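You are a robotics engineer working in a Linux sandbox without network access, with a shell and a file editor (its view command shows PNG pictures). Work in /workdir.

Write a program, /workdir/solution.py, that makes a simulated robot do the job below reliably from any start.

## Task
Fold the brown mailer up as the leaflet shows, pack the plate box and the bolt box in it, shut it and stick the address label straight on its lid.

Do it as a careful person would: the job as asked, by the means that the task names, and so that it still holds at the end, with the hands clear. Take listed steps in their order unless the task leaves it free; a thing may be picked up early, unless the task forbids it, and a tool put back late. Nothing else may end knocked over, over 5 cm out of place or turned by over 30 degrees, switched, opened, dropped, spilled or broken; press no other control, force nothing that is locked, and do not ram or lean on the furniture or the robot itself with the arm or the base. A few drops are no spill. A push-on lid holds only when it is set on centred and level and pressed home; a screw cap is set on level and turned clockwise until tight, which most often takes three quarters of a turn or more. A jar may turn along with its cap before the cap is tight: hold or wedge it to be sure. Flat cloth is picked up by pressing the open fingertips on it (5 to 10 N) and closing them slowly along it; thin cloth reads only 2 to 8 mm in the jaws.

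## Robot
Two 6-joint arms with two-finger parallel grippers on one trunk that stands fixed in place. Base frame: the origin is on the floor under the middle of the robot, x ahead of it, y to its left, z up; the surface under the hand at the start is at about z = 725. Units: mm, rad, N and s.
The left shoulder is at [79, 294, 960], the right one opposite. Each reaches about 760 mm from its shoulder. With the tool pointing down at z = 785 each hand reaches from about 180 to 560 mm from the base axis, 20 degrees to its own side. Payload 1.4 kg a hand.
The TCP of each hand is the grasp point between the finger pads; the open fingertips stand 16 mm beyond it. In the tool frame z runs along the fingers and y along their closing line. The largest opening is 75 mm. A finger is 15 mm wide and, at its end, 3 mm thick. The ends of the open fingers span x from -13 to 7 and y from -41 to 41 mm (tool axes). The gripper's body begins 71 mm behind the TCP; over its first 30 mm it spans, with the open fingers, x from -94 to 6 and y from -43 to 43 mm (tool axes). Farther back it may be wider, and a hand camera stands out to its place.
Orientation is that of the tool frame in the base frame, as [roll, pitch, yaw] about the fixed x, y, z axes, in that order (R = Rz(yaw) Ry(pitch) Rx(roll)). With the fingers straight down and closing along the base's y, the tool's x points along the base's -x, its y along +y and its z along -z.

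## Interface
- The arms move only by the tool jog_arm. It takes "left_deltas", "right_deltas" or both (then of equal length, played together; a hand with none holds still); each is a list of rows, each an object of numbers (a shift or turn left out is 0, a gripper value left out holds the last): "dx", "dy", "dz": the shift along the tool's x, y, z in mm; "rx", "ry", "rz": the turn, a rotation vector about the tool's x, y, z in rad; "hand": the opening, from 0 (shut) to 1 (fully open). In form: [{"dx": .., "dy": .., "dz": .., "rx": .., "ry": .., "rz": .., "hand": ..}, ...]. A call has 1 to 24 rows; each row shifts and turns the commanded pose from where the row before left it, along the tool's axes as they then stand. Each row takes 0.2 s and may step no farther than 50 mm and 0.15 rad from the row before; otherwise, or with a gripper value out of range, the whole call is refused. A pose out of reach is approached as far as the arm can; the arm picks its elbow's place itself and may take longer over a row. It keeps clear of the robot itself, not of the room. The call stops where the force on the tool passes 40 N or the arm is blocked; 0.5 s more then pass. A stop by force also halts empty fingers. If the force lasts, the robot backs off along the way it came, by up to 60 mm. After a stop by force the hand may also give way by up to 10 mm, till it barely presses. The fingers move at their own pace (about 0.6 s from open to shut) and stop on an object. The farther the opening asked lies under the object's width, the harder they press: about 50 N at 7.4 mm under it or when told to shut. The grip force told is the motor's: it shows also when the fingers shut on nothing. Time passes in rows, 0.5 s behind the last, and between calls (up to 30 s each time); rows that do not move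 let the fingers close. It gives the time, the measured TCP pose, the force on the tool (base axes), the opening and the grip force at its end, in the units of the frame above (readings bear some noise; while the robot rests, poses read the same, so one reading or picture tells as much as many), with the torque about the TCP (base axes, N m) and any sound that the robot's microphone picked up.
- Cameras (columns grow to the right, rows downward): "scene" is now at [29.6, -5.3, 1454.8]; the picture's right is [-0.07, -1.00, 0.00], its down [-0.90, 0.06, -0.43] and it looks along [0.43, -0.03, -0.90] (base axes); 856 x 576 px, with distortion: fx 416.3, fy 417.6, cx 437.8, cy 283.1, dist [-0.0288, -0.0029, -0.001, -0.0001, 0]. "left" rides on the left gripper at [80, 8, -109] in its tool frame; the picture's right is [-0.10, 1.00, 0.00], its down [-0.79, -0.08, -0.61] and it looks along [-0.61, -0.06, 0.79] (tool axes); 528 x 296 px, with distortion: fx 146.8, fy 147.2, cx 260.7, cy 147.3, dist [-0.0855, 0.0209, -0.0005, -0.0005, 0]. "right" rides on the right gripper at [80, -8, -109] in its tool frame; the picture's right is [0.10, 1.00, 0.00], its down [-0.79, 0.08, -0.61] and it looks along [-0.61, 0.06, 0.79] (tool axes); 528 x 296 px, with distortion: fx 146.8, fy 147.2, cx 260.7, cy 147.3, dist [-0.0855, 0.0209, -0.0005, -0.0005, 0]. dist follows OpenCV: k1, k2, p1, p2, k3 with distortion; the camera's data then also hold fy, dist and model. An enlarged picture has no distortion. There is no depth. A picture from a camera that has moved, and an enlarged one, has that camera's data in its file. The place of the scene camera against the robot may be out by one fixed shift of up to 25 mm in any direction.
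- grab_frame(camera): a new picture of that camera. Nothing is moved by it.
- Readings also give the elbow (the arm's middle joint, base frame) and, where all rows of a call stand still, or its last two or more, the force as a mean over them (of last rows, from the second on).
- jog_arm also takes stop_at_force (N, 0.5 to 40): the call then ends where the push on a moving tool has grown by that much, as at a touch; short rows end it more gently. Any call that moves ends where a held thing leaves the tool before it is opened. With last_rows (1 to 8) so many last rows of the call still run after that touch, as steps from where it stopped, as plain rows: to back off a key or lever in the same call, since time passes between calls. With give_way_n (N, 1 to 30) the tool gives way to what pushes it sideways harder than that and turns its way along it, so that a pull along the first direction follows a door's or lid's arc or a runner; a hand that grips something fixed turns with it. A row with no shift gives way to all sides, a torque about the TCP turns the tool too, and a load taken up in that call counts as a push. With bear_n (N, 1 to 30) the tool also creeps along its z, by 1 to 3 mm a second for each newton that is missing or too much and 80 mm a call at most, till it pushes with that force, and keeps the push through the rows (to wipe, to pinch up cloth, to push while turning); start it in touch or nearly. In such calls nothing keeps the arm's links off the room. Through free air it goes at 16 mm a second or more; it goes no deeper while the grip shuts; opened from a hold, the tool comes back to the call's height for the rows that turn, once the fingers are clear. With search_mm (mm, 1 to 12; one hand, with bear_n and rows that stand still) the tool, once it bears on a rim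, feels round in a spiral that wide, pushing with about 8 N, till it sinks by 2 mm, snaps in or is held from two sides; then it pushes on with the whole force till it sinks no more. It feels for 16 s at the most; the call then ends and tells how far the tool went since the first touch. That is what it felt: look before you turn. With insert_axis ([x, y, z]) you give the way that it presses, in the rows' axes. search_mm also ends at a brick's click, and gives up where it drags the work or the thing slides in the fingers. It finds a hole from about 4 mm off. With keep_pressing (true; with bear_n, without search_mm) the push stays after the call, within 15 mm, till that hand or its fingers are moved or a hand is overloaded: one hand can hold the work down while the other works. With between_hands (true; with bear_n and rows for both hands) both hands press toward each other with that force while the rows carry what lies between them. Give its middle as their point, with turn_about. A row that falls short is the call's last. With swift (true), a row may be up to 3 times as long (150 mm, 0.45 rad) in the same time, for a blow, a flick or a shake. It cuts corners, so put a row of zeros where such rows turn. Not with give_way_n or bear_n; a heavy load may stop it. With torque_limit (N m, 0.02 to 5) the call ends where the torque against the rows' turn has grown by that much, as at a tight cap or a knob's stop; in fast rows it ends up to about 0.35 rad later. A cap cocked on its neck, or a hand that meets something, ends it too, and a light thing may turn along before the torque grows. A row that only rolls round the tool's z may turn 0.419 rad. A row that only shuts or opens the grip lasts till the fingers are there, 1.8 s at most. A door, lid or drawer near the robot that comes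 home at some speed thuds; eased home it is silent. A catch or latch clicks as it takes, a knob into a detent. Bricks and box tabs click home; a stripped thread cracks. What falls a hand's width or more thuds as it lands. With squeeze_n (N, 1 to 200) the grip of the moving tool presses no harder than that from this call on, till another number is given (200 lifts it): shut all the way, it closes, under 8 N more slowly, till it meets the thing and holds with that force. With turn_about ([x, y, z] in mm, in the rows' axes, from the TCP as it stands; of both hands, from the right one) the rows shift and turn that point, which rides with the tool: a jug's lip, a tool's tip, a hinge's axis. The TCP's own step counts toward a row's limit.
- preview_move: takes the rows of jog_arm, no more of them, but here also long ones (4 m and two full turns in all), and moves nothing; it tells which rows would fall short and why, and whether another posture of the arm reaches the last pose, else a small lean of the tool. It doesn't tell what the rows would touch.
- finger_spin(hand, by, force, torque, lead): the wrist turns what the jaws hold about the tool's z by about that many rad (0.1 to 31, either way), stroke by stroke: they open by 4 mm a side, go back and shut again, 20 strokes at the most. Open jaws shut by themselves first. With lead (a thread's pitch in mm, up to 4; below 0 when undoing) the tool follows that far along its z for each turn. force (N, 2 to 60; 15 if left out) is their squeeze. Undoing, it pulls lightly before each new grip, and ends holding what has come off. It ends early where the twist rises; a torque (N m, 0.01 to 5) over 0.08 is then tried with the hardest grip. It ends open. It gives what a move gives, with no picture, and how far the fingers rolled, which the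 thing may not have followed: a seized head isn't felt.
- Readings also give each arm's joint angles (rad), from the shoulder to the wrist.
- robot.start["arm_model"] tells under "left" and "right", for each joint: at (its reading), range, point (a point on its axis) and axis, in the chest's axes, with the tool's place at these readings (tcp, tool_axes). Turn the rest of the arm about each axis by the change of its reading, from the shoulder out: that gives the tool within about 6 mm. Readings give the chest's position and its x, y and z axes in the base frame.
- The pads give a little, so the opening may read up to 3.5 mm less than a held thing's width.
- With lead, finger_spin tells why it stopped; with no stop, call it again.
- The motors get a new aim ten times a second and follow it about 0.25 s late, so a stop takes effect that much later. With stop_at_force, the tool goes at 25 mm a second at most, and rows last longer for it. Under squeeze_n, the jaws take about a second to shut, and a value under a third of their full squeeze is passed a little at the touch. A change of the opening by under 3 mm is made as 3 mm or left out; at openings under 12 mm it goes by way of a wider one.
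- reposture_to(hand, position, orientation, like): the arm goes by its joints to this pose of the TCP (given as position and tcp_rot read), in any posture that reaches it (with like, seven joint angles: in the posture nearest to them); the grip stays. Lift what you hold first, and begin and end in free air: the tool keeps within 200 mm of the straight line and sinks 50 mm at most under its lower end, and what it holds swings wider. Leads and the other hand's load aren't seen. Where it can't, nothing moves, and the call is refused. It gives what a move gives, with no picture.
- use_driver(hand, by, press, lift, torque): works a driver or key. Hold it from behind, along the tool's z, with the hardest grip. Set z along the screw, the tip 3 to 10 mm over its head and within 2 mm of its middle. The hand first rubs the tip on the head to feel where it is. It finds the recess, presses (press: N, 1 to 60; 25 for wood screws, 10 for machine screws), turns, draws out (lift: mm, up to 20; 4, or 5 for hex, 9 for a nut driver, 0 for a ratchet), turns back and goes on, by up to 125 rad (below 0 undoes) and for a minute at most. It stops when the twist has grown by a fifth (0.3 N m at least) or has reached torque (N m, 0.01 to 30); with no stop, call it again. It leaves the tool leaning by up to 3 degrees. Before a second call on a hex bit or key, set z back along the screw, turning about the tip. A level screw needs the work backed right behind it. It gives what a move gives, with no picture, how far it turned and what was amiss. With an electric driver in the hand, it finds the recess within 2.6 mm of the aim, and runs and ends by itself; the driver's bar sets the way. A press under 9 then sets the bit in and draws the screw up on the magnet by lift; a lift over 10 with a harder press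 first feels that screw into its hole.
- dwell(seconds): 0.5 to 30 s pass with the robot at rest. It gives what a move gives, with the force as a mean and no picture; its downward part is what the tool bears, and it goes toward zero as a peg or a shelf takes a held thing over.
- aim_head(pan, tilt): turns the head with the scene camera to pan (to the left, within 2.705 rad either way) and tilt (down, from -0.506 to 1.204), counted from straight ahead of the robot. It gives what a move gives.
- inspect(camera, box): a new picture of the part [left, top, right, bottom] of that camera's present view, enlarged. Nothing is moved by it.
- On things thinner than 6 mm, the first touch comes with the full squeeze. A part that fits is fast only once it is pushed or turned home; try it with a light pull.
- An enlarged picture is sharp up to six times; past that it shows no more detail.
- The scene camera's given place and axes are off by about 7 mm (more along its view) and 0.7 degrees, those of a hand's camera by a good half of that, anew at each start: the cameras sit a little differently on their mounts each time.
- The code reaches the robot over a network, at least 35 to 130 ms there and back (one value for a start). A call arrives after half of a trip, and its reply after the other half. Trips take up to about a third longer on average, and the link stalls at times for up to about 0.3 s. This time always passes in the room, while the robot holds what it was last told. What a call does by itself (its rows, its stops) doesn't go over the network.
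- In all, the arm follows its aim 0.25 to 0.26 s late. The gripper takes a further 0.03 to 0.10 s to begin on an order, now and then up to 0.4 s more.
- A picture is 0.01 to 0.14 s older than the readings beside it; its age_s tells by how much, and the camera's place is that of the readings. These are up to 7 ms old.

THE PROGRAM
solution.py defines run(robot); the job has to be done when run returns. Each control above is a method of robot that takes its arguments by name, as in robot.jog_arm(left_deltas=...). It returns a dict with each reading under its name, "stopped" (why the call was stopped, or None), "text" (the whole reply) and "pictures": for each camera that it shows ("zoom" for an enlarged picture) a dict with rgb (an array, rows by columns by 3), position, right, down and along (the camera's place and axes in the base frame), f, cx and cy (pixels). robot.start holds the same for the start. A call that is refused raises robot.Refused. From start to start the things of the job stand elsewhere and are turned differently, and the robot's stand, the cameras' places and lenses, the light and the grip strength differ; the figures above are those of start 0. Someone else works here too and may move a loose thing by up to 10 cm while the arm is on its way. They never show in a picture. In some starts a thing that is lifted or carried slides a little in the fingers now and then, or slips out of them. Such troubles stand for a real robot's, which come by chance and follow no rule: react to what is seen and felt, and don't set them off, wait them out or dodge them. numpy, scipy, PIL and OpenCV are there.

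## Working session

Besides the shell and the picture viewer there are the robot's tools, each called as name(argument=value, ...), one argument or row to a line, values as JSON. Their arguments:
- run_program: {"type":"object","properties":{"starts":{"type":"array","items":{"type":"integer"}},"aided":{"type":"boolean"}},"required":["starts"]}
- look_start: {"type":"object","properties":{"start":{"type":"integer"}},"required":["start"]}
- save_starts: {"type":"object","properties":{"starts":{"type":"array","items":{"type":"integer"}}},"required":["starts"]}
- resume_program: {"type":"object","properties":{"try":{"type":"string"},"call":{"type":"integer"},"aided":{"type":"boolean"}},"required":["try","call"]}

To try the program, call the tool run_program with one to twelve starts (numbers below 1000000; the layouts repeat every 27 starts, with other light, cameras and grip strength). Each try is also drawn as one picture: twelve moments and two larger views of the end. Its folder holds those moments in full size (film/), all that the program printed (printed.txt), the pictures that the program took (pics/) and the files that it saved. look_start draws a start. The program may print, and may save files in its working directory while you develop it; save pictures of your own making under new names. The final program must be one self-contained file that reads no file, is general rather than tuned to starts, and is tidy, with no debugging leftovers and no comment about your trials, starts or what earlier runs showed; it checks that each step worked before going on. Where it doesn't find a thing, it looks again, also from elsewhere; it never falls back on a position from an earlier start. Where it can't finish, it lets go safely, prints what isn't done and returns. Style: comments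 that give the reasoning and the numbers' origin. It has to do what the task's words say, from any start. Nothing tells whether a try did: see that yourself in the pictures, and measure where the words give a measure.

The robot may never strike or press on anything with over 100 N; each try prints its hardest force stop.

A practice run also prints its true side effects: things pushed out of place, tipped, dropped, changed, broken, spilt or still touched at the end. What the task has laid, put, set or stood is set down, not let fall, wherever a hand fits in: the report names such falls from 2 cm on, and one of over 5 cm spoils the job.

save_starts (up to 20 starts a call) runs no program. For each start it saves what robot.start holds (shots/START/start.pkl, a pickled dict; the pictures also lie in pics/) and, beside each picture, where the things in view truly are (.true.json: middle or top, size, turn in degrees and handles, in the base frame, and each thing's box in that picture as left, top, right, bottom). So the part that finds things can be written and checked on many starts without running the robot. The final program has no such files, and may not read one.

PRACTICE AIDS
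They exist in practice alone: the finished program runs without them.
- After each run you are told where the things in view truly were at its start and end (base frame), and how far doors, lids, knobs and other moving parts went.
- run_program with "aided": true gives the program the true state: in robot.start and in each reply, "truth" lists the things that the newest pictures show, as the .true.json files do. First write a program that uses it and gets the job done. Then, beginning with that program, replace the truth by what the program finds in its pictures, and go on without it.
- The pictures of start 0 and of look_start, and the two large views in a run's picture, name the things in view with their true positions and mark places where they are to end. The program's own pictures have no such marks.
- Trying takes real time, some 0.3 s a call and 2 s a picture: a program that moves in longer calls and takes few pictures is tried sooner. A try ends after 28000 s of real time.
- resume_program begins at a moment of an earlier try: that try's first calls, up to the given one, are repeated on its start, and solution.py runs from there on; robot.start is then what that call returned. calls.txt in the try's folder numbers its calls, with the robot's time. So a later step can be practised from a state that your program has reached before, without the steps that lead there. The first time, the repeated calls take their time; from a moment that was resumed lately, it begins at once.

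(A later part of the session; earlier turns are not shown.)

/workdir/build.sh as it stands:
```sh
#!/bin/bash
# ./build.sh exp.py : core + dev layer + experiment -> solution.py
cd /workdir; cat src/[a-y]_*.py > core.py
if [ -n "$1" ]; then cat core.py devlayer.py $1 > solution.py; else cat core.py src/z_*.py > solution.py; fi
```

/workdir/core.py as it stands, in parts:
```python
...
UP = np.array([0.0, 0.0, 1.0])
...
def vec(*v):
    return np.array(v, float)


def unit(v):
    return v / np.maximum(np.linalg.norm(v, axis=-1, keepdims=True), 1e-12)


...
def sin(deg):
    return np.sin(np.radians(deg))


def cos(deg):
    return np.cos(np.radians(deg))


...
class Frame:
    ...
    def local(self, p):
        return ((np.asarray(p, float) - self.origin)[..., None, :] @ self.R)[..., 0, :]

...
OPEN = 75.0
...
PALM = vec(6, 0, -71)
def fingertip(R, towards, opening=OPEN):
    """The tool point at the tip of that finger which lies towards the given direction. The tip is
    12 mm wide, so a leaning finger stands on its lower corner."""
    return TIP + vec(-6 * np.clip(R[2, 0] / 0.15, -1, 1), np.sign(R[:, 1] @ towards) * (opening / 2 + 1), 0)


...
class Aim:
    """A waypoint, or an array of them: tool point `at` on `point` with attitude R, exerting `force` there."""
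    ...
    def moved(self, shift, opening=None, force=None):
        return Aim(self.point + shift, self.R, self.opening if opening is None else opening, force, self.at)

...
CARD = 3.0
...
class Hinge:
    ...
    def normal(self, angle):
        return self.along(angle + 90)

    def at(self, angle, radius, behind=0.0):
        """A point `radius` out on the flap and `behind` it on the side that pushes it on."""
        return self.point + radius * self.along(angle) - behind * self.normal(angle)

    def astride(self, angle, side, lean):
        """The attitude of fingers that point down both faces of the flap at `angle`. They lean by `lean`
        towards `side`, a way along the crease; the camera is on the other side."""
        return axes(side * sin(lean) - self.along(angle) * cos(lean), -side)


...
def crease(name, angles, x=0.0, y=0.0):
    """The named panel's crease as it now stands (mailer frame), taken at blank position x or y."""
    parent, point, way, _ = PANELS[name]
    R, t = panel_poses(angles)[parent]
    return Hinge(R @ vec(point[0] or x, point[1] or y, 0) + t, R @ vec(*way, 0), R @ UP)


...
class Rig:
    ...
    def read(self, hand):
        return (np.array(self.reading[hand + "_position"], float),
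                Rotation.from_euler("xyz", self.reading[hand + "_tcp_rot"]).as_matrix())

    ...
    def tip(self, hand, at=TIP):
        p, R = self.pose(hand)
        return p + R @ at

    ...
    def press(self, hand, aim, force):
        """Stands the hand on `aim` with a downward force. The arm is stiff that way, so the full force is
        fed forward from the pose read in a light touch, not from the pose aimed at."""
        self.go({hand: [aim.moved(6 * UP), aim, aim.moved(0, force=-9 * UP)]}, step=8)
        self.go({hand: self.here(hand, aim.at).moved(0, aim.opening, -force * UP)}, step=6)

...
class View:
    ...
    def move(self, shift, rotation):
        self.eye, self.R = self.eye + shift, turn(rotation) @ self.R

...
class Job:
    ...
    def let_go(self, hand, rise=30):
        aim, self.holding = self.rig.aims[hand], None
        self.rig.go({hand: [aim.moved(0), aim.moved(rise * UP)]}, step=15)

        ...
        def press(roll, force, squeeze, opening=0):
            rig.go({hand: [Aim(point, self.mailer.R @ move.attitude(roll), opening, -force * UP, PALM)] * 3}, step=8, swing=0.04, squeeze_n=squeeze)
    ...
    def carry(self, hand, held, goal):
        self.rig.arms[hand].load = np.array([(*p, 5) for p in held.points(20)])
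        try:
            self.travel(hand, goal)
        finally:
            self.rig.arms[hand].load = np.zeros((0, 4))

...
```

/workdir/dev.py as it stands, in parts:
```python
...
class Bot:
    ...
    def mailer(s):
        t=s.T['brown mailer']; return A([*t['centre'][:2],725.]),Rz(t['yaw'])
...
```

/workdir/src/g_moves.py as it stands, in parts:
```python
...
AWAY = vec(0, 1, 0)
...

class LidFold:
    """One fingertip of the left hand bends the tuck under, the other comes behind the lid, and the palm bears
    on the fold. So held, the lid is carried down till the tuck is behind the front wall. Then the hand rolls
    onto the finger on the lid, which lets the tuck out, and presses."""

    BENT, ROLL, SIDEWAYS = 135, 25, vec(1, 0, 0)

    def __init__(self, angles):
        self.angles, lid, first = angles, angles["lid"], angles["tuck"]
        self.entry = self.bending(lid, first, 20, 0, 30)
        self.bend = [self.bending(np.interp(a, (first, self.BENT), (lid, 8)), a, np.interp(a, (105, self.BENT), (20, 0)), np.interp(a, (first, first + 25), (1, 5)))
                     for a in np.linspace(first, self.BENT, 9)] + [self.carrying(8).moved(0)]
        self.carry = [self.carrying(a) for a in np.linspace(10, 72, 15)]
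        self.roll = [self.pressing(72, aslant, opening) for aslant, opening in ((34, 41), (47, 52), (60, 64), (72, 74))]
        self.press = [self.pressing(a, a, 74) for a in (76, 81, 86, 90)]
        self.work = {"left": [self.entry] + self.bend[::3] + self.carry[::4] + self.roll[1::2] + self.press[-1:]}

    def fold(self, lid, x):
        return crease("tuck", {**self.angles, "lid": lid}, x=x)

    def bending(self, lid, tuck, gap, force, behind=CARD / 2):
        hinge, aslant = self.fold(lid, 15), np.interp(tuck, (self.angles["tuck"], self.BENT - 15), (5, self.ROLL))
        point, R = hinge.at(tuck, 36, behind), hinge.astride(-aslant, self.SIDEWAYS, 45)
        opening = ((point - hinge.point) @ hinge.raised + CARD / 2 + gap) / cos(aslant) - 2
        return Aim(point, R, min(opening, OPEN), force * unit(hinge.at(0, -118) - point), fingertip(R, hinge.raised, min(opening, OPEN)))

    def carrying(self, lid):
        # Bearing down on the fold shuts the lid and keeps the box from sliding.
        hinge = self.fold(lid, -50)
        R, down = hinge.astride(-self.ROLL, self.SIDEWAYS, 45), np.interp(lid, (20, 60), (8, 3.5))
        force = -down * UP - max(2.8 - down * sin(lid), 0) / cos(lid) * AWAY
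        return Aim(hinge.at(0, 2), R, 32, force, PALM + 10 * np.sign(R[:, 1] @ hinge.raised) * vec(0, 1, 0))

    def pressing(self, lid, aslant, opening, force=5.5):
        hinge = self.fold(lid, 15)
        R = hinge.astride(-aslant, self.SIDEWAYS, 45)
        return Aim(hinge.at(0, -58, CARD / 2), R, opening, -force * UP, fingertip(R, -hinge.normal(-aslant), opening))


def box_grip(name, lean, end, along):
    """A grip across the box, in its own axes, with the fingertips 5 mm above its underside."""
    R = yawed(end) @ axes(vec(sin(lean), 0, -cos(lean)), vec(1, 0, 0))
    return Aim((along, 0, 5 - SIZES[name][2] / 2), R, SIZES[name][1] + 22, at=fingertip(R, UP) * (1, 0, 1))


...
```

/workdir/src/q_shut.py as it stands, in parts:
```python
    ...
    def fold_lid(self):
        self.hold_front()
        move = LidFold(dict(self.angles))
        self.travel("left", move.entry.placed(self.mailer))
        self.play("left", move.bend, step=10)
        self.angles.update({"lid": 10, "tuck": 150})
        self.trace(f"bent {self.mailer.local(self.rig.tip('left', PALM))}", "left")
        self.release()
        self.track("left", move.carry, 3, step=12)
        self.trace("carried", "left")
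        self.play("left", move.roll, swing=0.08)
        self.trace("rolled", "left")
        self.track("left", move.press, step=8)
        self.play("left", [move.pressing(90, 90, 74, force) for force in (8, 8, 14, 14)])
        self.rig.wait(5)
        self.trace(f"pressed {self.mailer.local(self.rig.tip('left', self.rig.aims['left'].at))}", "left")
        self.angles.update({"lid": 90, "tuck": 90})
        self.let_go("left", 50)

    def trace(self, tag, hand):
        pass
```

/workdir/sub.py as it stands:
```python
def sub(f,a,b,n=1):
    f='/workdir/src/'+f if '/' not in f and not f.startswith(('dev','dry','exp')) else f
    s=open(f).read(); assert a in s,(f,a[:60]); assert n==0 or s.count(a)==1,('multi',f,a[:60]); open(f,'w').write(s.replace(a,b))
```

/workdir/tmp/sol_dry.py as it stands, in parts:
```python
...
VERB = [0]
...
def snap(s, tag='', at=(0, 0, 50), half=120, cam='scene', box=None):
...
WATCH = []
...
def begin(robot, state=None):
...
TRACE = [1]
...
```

```bash
cd /workdir; ls runs | tail; cat L dry.py | head -80
```

```text
100_start10
101_start10
102_start10
102_start7
103_start10
103_start14
103_start17
103_start7
104_start10
105_start10
#!/bin/bash
# ./L [lines] [run dir]
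cd /workdir; d=${2:-$(ls -dt runs/*/ | head -1)}; d=$(ls -d $d runs/$d* 2>/dev/null | head -1)
grep -v '^ *travel' $d/log.txt | sed 's/, 72[0-9].0. yaw//; s/ tilt 0//; s/\. / /g; s/  */ /g; s/; the commanded pose is now the measured one//' | grep -vE "${X:-^\$}" | cut -c1-${W:-200} | tail -${1:-60}
import sys,glob,runpy,os,time
sys.path.insert(0,'/workdir')
from dev import *
class Fake:
    class Refused(Exception): pass
    def __init__(s,n):
        s.start=pickle.load(open(f'/workdir/shots/{n}/start.pkl','rb'))
        T={t['name']:t for f in glob.glob(f'/workdir/shots/{n}/pics/*.true.json') for t in json.load(open(f))['things']}
        s.start['truth']=list(T.values()); s.r=dict(s.start); s.r.pop('truth')
        s.c={h:pose(s.r,h) for h in('left','right')}; s.n=0; s.r['text']=''; s.rows=0
    def set(s,c,w):
        s.c=dict(c)
        for h in w: s.r[h+'_gripper_width']=w[h]
    def jog_arm(s,**kw):
        s.n+=1
        for h in s.c:
            for i,w in enumerate(kw.get(h+'_deltas',[])):
                p,R=s.c[h]; d=A([w.get(a,0) for a in('dx','dy','dz')]); v=A([w.get(a,0) for a in('rx','ry','rz')])
                assert np.linalg.norm(d)<=50 and np.linalg.norm(v)<=.15
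                s.c[h]=p+R@d,R@rot(v); s.r['time_s']+=.2
                if 'hand' in w: s.r[h+'_gripper_width']=75*w['hand']
            p=s.c[h][0].copy(); s.r[h+'_position']=list(p); s.r[h+'_tcp_rot']=list(Ro.from_matrix(s.c[h][1]).as_euler('xyz'))
        s.r['time_s']+=.6
        if kw.get('squeeze_n')==20: s.r['left_gripper_width']=47
        return dict(s.r)
    def grab_frame(s,camera): return dict(pictures=s.start['pictures'])
    def inspect(s,camera,box): return dict(s.r,pictures={'zoom':s.start['pictures'][camera]})
    def dwell(s,seconds): s.r['time_s']+=seconds; return dict(s.r)
    def aim_head(s,**k): return dict(s.r)
D='/workdir/tmp/dry'+sys.argv[1]; os.makedirs(D,exist_ok=True); os.chdir(D); os.system('rm -f *'); os.environ['DRY']='1'
f=Fake(int(sys.argv[1])); t=time.time()
try: runpy.run_path(os.environ.get('SOL','/workdir/solution.py'))['run'](f); print('dry ok',f.n,'calls',round(f.r['time_s']),'s; cpu',round(time.time()-t,1))
finally:
    import re
    pat=sys.argv[2] if len(sys.argv)>2 else 'WARN|holder|attempt [0-9][0-9]'; near={}
    for l in open('log.txt'):
        if not re.search(pat,l): continue
        m=re.match(r'NEAR (\w+):(\d+) (\w+) (.*?) (-?\d+) \[',l)
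        if m: k=(m[1],m[3],m[4]); near[k]=min(near.get(k,(99,0)),(int(m[5]),int(m[2])))
        else: print(l.rstrip()[:170])
    for k,v in near.items(): print('NEAR',*k,*v)
```

```bash
cd /workdir
python3 - <<'E'
import re
s=open('src/g_moves.py').read()
a=s.index('class LidFold:'); b=s.index('def box_grip')
s=s[:a]+'''class LidFold:
    """One fingertip of the left hand bends the tuck under and the other comes behind the lid. So held, the lid
    is carried down till the tuck is behind the front wall. Then the hand rolls onto the finger on the lid,
    which lets the tuck out, and presses. Only the tuck's spring against the front wall keeps the lid shut,
    so the tuck is bent no farther than it takes to pass that wall (102 degrees, and 20 to spare)."""

    BENT, ROLL, RADIUS, SIDEWAYS = 122, 29, 36, vec(1, 0, 0)

    def __init__(self, angles):
        self.angles, lid, first = angles, angles["lid"], min(angles["tuck"], 100)
        self.entry = self.bending(lid, first, 20, 0, 30)
        self.bend = [self.bending(np.interp(a, (first, self.BENT), (lid, 8)), a, np.interp(a, (100, self.BENT), (20, 0)), np.interp(a, (first, first + 25), (1, 5)))
                     for a in np.linspace(first, self.BENT, 9)]
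        self.carry = [self.carrying(a) for a in np.linspace(10, 72, 15)]
        self.roll = [self.pressing(72, aslant, opening) for aslant, opening in ((32, 40), (38, 45), (48, 52), (60, 58), (72, 62))]
        self.press = [self.pressing(a, a, 62) for a in (76, 81, 86, 90)]
        self.work = {"left": [self.entry] + self.bend[::4] + self.carry[::4] + self.roll[::2] + self.press[-1:]}

    def fold(self, lid):
        return crease("tuck", {**self.angles, "lid": lid}, x=5)

    def bending(self, lid, tuck, gap, force, behind=CARD / 2):
        hinge, aslant = self.fold(lid), np.interp(tuck, (70, self.BENT - 10), (5, self.ROLL))
        point, R = hinge.at(tuck, self.RADIUS, behind), hinge.astride(-aslant, self.SIDEWAYS, 45)
        opening = min(((point - hinge.point) @ hinge.raised + CARD / 2 + gap) / cos(aslant) - 2, OPEN)
        return Aim(point, R, opening, force * unit(hinge.at(0, -118) - point), fingertip(R, hinge.raised, opening))

    def carrying(self, lid):
        # Bearing down shuts the lid, which takes 3.6 N there, and keeps the box from sliding.
        down = np.interp(lid, (20, 60), (8, 4.5))
        return self.bending(lid, self.BENT, 0, 0).moved(0, force=-down * UP - max(3.6 - down * sin(lid), 0) / cos(lid) * AWAY)

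    def pressing(self, lid, aslant, opening, force=5.5):
        hinge = self.fold(lid)
        R = hinge.astride(-aslant, self.SIDEWAYS, 45)
        return Aim(hinge.at(0, -self.RADIUS, CARD / 2), R, opening, -force * UP, fingertip(R, -hinge.normal(-aslant), opening))


'''+s[b:]
open('src/g_moves.py','w').write(s)
from sub import sub
sub('q_shut.py','''        self.angles.update({"lid": 10, "tuck": 150})
        self.trace(f"bent {self.mailer.local(self.rig.tip('left', PALM))}", "left")''','''        self.angles.update({"lid": 10, "tuck": move.BENT})
        self.trace("bent", "left")''')
sub('q_shut.py','''[move.pressing(90, 90, 74, force) for force in (8, 8, 14, 14)]''','''[move.pressing(90, 90, 62, force) for force in (8, 8, 14, 14)]''')
sub('q_shut.py','''self.let_go("left", 50)''','''self.let_go("left", 110)''')
E
cat > exp.py <<'E'
@guarded
def run(robot):
    job = begin(robot, '/workdir/runs/103_start10/lid_shut.pkl'); TRACE[0] = 1; VERB[0] = 1; ONLY[0] = 'lid|tuck|front wall'
    WATCH[:] = ['plate box', 'bolt box']
    job.fold_lid(); job.snap('end')
E
./build.sh exp.py && python3 dry.py 10 'WARN|NEAR' | tail
```

```text
dry ok 15 calls 43 s; cpu 0.6
NEAR fold_lid left lid -3 2021
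NEAR fold_lid left tuck -3 2030
NEAR let_go right tuck 6 1475
NEAR let_go right right wing 4 1475
NEAR track left lid -6 1658
NEAR track left tuck -8 1658
```

resume_program(
  try="103_start10",
  call=473,
  aided=true,
)

```text
start 10: the program ran to its end; ended at 1114 s after 30 calls; force stops 0; side effects: none; picture: runs/106_start10/film.png
truly, at the start (base frame, mm): brown mailer middle [394.0, 21.0, 726.0], turned -90.0 degrees; plate box middle [336.0, 366.0, 735.0], turned -179.0 degrees; brown mailer inside top [398.0, 21.0, 728.0], turned -90.0 degrees; bolt box middle [536.0, 351.0, 734.0], turned 176.0 degrees; address label middle [570.0, -256.0, 800.0], turned -124.0 degrees; brown mailer left inner wall middle [394.0, 230.0, 726.0], turned to 0.0 degrees (shut 90.0, open 0.0); brown mailer left wall top middle [394.0, 196.0, 726.0], turned to 0.0 degrees (shut 90.0, open 0.0); brown mailer left outer wall middle [394.0, 161.0, 726.0], turned to 0.0 degrees (shut 90.0, open 0.0); brown mailer right front ear middle [302.0, -111.0, 726.0], turned to -0.0 degrees (shut 90.0, open 0.0); brown mailer front wall middle [301.0, 21.0, 726.0], turned to 0.0 degrees (shut 90.0, open 0.0); brown mailer left front ear middle [302.0, 153.0, 726.0], turned to -0.0 degrees (shut 90.0, open 0.0); brown mailer left back ear middle [486.0, 153.0, 726.0], turned to 0.0 degrees (shut 90.0, open 0.0); brown mailer right outer wall middle [394.0, -119.0, 726.0], turned to 0.0 degrees (shut 90.0, open 0.0); brown mailer right wall top middle [393.0, -154.0, 726.0], turned to 0.0 degrees (shut 90.0, open 0.0); brown mailer right inner wall middle [393.0, -188.0, 726.0], turned to 0.0 degrees (shut 90.0, open 0.0); brown mailer right back ear middle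 [485.0, -112.0, 726.0], turned to 0.0 degrees (shut 90.0, open 0.0)
truly, at the end (base frame, mm): brown mailer middle [422.0, -44.0, 726.0], turned -68.0 degrees; plate box middle [443.0, 0.0, 738.0], turned 112.0 degrees; brown mailer inside top [426.0, -43.0, 728.0], turned -68.0 degrees; bolt box middle [413.0, -64.0, 737.0], turned 112.0 degrees; address label middle [570.0, -256.0, 800.0], turned -124.0 degrees; brown mailer lid middle [422.0, -44.0, 787.0], turned to 91.1 degrees (shut 90.0, open 0.0); brown mailer front wall middle [365.0, -68.0, 758.0], turned to 89.3 degrees (shut 90.0, open 0.0); brown mailer tuck flap middle [367.0, -66.0, 757.0], turned to 88.5 degrees (shut 90.0, open 0.0); brown mailer right wall top middle [462.0, -141.0, 790.0], turned to 86.2 degrees (shut 90.0, open 0.0); brown mailer left wall top middle [382.0, 53.0, 790.0], turned to 85.3 degrees (shut 90.0, open 0.0); brown mailer right lid wing middle [459.0, -134.0, 764.0], turned to 89.1 degrees (shut 90.0, open 0.0); brown mailer left lid wing middle [385.0, 46.0, 764.0], turned to 89.1 degrees (shut 90.0, open 0.0); brown mailer right front ear middle [430.0, -154.0, 757.0], turned to 89.5 degrees (shut 90.0, open 0.0); brown mailer back wall middle [478.0, -21.0, 758.0], turned to 91.1 degrees (shut 90.0, open 0.0); brown mailer right inner wall middle [460.0, -138.0, 759.0], turned to 93.2 degrees (shut 90.0, open 0.0); brown mailer left front ear middle [350.0, 40.0, 757.0], turned to 89.5 degrees (shut 90.0, open 0.0)
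truly, parts that move: brown mailer left inner wall turns from 90 (shut) to 0 (open) degrees: 0 at the start, -0.6 to 125.8 on the way, 94 at the end; brown mailer left wall top turns from 90 (shut) to 0 (open) degrees: 0 at the start, 0 to 85.9 on the way, 85.3 at the end; brown mailer left outer wall turns from 90 (shut) to 0 (open) degrees: 0 at the start, -1 to 90.4 on the way, 89.6 at the end; brown mailer right front ear turns from 90 (shut) to 0 (open) degrees: -0 at the start, -76.6 to 156.4 on the way, 89.5 at the end; brown mailer front wall turns from 90 (shut) to 0 (open) degrees: 0 at the start, 0 to 160.5 on the way, 89.3 at the end; brown mailer left front ear turns from 90 (shut) to 0 (open) degrees: -0 at the start, -76.6 to 149.5 on the way, 89.5 at the end; brown mailer left back ear turns from 90 (shut) to 0 (open) degrees: 0 at the start, -3.1 to 158.2 on the way, 89.6 at the end; brown mailer right outer wall turns from 90 (shut) to 0 (open) degrees: 0 at the start, -0.1 to 90.6 on the way, 89.6 at the end
```

```bash
cd /workdir && W=220 ./L 40
```

```text
1074s travel:1413 l e[-2 -3 -5.] F[0 1 0.] w38
1078s fold_lid:2021 l e[-2 7 -1.] F[1 0 4.] w36
SNAP 0 1078s bent w36 F[1 0 4.]: Lwing=85 Rwing=84 front=91 lid=10 tuck=131 | [431.0, -46.0 -67 | plate [-32 37 12.] 0.0 t0 | bolt [ 15 -16 11.] 0.0 t0
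1080s release:1864
1082s let_go:1475 r e[-3 -2 -3.] F[-0 0 -1.] w24
1088s travel:1413 r e[2 6 0.] F[ 1 -0 0.] w24
1090s track:1658 l e[ -2 -3 -12.] F[2 2 6.] w36
SNAP 1 1090s miss [ 2 3 12.] bias -8 w36 F[2 2 6.]: Lwing=85 Rwing=84 front=91 lid=25 tuck=136 | [431.0, -46.0 -67 | plate [-32 37 12.] 0.0 t0 | bolt [ 15 -16 11.] 0.0 t0
1091s track:1658 l e[ -7 -1 -17.] F[4 2 2.] w36
SNAP 2 1091s miss [7 1 9.] bias -15 w36 F[4 2 2.]: Lwing=87 Rwing=87 front=91 lid=38 tuck=136 | [427.0, -42.0 -67 | plate [-32 37 12.] 0.0 t0 | bolt [ 16 -16 11.] -1.0 t0
1092s track:1658 l e[-12 -3 -19.] F[1 3 3.] w36
SNAP 3 1092s miss [12 3 4.] bias -18 w36 F[1 3 3.]: Lwing=88 Rwing=88 front=91 lid=49 tuck=135 | [422.0, -40.0 -68 | plate [-33 36 12.] 0.0 t0 | bolt [ 15 -17 11.] 0.0 t0
1094s stopped in row 3 (left hand): the held thing left the tool
1095s track:1658 l e[-13 -2 -14.] F[-0 -0 3.] w36
SNAP 4 1095s miss [13 2 -3.] bias -15 w36 F[-0 -0 3.]: Lwing=88 Rwing=88 front=91 lid=58 tuck=133 | [420.0, -40.0 -68 | plate [-33 37 12.] 0.0 t0 | bolt [ 15 -16 11.] -1.0 t0
1096s track:1658 l e[-14 -4 -13.] F[-3 -1 4.] w36
SNAP 5 1096s miss [14 4 -2.] bias -14 w36 F[-3 -1 4.]: Lwing=89 Rwing=89 front=91 lid=74 tuck=132 | [420.0, -40.0 -68 | plate [-33 37 12.] 0.0 t0 | bolt [ 15 -16 11.] -1.0 t0
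SNAP 6 1096s carried w36 F[-3 -1 4.]: Lwing=89 Rwing=89 front=91 lid=74 tuck=132 | [420.0, -40.0 -68 | plate [-33 37 12.] 0.0 t0 | bolt [ 15 -16 11.] -1.0 t0
1100s fold_lid:2027 l e[-15 2 -16.] F[-0 1 2.] w62
SNAP 7 1100s rolled w62 F[-0 1 2.]: Lwing=89 Rwing=89 front=89 lid=86 tuck=93 | [422.0, -44.0 -68 | plate [-34 36 12.] 0.0 t0 | bolt [ 14 -15 11.] 0.0 t0
1101s track:1658 l e[-15 2 -10.] F[-2 1 6.] w62
SNAP 8 1101s miss [15 -2 10.] bias -7 w62 F[-2 1 6.]: Lwing=89 Rwing=89 front=89 lid=91 tuck=89 | [422.0, -44.0 -68 | plate [-34 36 12.] 0.0 t0 | bolt [ 14 -15 11.] 0.0 t0
1102s track:1658 l e[-15 3 -5.] F[-4 -1 10.] w62
SNAP 9 1102s miss [15 -3 -2.] bias -6 w62 F[-4 -1 10.]: Lwing=89 Rwing=89 front=89 lid=91 tuck=89 | [422.0, -44.0 -68 | plate [-34 36 12.] 0.0 t0 | bolt [ 14 -15 11.] 0.0 t0
1104s fold_lid:2030 l e[-17 -0 -2.] F[-6 -3 22.] w62
SNAP 10 1109s pressed [-12 -24 59.] w62 F[-7 -1 21.]: Lwing=89 Rwing=89 front=89 lid=91 tuck=88 | [422.0, -44.0 -68 | plate [-34 36 12.] 0.0 t0 | bolt [ 14 -15 11.] 0.0 t0
1113s let_go:1475 l e[-2 1 -4.] F[-0 1 -1.] w62
SNAP 11 1113s end: Lwing=89 Rwing=89 front=89 lid=91 tuck=88 | [422.0, -44.0 -68 | plate [-33 36 12.] 0.0 t0 | bolt [ 15 -16 11.] 0.0 t0
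END real 85s cpu 2s sim 1113s calls 30
```

```bash
cd /workdir && X='holder|pusher|true/seen|arranged' W=170 ./L 200 103_start10 | cut -c1-170 | head -100; cat drysum.py dryall.sh
```

```text
 find 0.90 [386 33 725.] -90
 survey plate box [339 388 735.] 1.2 share 0.85
 survey bolt box [545 374 735.] -3.9 share 1.00
 survey label [ 585 -248 800.] -123.6 share 1.00
 calibrated [ 1 -1 1 36 26 1 49 19 -32 16 -3 -17 1 -3 0 5 -1 6 -14 -1 2 -55 11 26 54 42 -34 -3 -4 -2 15 -67 1.] misses [20 14 14 10 41 20 36 21 3 13 16 10 13 14 17 8.] sc
 look share 0.92 moved [-0 0.] -0.0
 survey plate box [327 372 735.] 1.1 share 1.00
 survey bolt box [527 358 734.] -3.8 share 1.00
 survey label [ 567 -249 800.] -123.2 share 1.00
== 113s left side come off the
 look share 0.92 moved [-0 -0.] 0.0
== 163s right side come off th
 look share 0.92 moved [ 0 -0.] -0.0
== 212s front wall stand
 arrange from [388 27.] -90 worth [-82 -76.] to [460 20.] -98 worth 26
 route cost 12 space 45
 slide left 5 of 5 score 20 at [-1 23 3.] z [ 0 -0 -10.]
 look share 0.91 moved [ 5 -22.] 6.5
 look share 0.90 moved [2 3.] 1.8
== 317s lid come off the table
 arrange from [441 16.] -90 worth [-18.] to [415 20.] -90 worth 26
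 route cost 8 space 55
 slide left 4 of 4 score 20 at [-5 34 3.] z [ 0 -0 -10.]
 look share 0.91 moved [-1 14.] 0.3
 look share 0.91 moved [0 0.] 0.1
== 395s back wall stand
 look share 0.89 moved [ 0 -0.] 0.7
== 477s left back ear folded i
 look share 0.89 moved [ 0 -0.] 0.1
== 517s left front ear folded 
 look share 0.86 moved [-0 1.] -0.2
== 553s back wall has sunk
 look share 0.86 moved [0 0.] 0.0
== 579s left side wall locked
 look share 0.85 moved [-0 -0.] 0.0
639s heard: click, click
 look share 0.87 moved [3 2.] -0.6
 arrange from [432 17.] -90 worth [-4.] to [430 20.] -98 worth 26
 route cost 4 space 60
 look share 0.87 moved [5 3.] 2.2
== 660s right back ear folded 
 look share 0.82 moved [-0 0.] -0.1
== 690s right front ear folded
 look share 0.85 moved [ 0 -0.] -0.1
== 725s right side wall locked
 look share 0.85 moved [ 0 -0.] -0.0
751s stopped in row 3 (right hand): the held thing left the tool
769s heard: click, click
 look share 0.87 moved [-6 2.] 0.4
== 784s plate box packed
 survey plate box [327 372 735.] 1.1 share 1.00
 grip plate box (0, 180, 0, 0) [25 8 34.]
 hover [-24 21 -0.] -0.2 share 0.94
 held [ -7 0 143.] [ -5 6 142.] [-0 3 -1.] share 1.00
 look share 0.81 moved [12 2.] -0.0
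== 832s bolt box packed
 arrange from [436 8.] -96 worth [ -74 -1 -36 7 -21 -235.] to [415 0.] -66 worth 26
 route cost 12 space 60
 look share 0.79 moved [4 2.] -1.1
 survey bolt box [527 358 734.] -3.8 share 1.00
 grip bolt box (-10, 180, 10, 0) [26 23 25.]
 hover [14 29 -0.] -0.0 share 1.00
 held [155 0 128.] [172 8 150.] [ 0 -1 -1.] share 0.88
 look share 0.78 moved [ 0 -1.] 0.1
== 905s left wing folded in
 arrange from [418 -3.] -67 worth [-108.] to [415 0.] -98 worth 26
 route cost 16 space 60
 look share 0.88 moved [-4 2.] 2.7
 look share 0.84 moved [1 0.] -0.4
== 957s right wing folded in
 arrange from [417 3.] -96 worth [-23.] to [400 -40.] -90 worth 25
 route cost 8 space 60
 look share 0.79 moved [-6 3.] 1.4
 look share 0.82 moved [-0 -1.] 0.4
 label grips 12:1/15/0 12:1/30/0 11:1/0/0 11:1/45/0 10:-1/15/0 10:-1/30/0
 arrange from [402 -34.] -88 worth [-137 -113 -127 -73 -143.] to [430 -40.] -66 worth 24
 route cost 12 space 60
 look share 0.79 moved [-2 -3.] -0.6
== 1029s tuck folded
 look share 0.77 moved [0 0.] 0.1
== 1069s lid shut
 look share 0.13 moved [ 2 11.] 2.1
 find 0.61 [459 20 725.] -89
 look share 0.80 moved [ 1 -6.] 0.2
== 1116s lid shut RETRY
 look share 0.02 moved [ 4 -9.] -0.5
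 find 0.54 [407 77 725.] -109
 look share 0.70 moved [0 1.] -0.2
== 1174s lid shut RETRY
 look share 0.04 moved [-10 -6.] -2.0
 find 0.25 [390 146 725.] -131
 look share 0.64 moved [-5 13.] -3.5
CRASH GiveUp('the lid is not shut') run:2366 shut:2156 ensure:2075
SNAP 25 1236s crash: Lbe=90 Lfe=90 Linner=95 Louter=90 Ltop=85 Lwing=88 Rfe=90 Rwing=88 front=91 lid=57 tuck=74 | [405.0, 140.0 -135
END real 1613s cpu 61s sim 1236s calls 544
import re,sys,collections
for n in (map(int,sys.argv[1:]) if sys.argv[1:] else range(27)):
    L=open(f'tmp/dryout/{n}.txt').read().split('\n'); out=[]; step=''; ns=0; seen=set()
    def add(t):
        if (step,t[:4]) not in seen: seen.add((step,t[:4])); out.append(f'{step}:{t}')
    for l in L:
        if l.startswith('=='): step=''.join(w[0] for w in l.split()[2:5])
        if 'Error' in l or 'GiveUp(' in l and 'raise' not in l: out.append(l[:80])
        m=re.search(r'arranged .* worth \[(.*)\]',l)
        if m:
            w=max(map(float,m[1].split()))
            if w<13: add(f'worth{w:.0f}')
        if re.match(r' +slide',l): ns+=1
        m=re.search(r'route cost \d+ space (-?\d+)',l)
        if m and int(m[1])<12: add(f'route{m[1]}')
        m=re.search(r'pusher cost (\w+)',l)
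        if m and float(m[1])>400: add(f'push{m[1]}')
        m=re.search(r'holder \w+ free (-?\d+) apart (-?\d+)',l)
        if m and (int(m[1])<-2 or int(m[2])<9): add(f'hold{m[1]}/{m[2]}')
        m=re.search(r'grip \w+ box .*\[(.*)\]',l)
        if m and min(map(float,m[1].split()))<3: add('grip'+','.join(m[1].replace('.','').split()))
        m=re.match(r'WARN (\w+):\d+ \w+ margin (\S+) cmd (\S+) gap (\S+)',l)
        if m and (min(float(m[2]),float(m[3]))<0.02 or int(m[4])<10): add(f'W{m[1]}')
        m=re.match(r'NEAR (\w+) \w+ (.*) (-?\d+) \d+',l)
        if m and m[1]!='pick' and int(m[3])<5 and 'label' not in m[2]: out.append(f'N:{m[1]}/{m[2][:5]}{m[3]}')
    print(n,f'sl{ns}',*out)
#!/bin/bash
cd /workdir; cp solution.py tmp/sol_dry.py; mkdir -p tmp/dryout; rm -f tmp/dryout/*
export SOL=/workdir/tmp/sol_dry.py OMP_NUM_THREADS=1 OPENBLAS_NUM_THREADS=1
seq 0 26 | xargs -P ${P:-2} -I{} sh -c "nice python3 dry.py {} '==|WARN|arrange|slide|route|grip|pusher cost|attempt [0-9]{3}|NEAR.*(box|feeder|leaflet)|holder' > tmp/dryout/{}.txt 2>&1"
echo done > tmp/dryout/done
```

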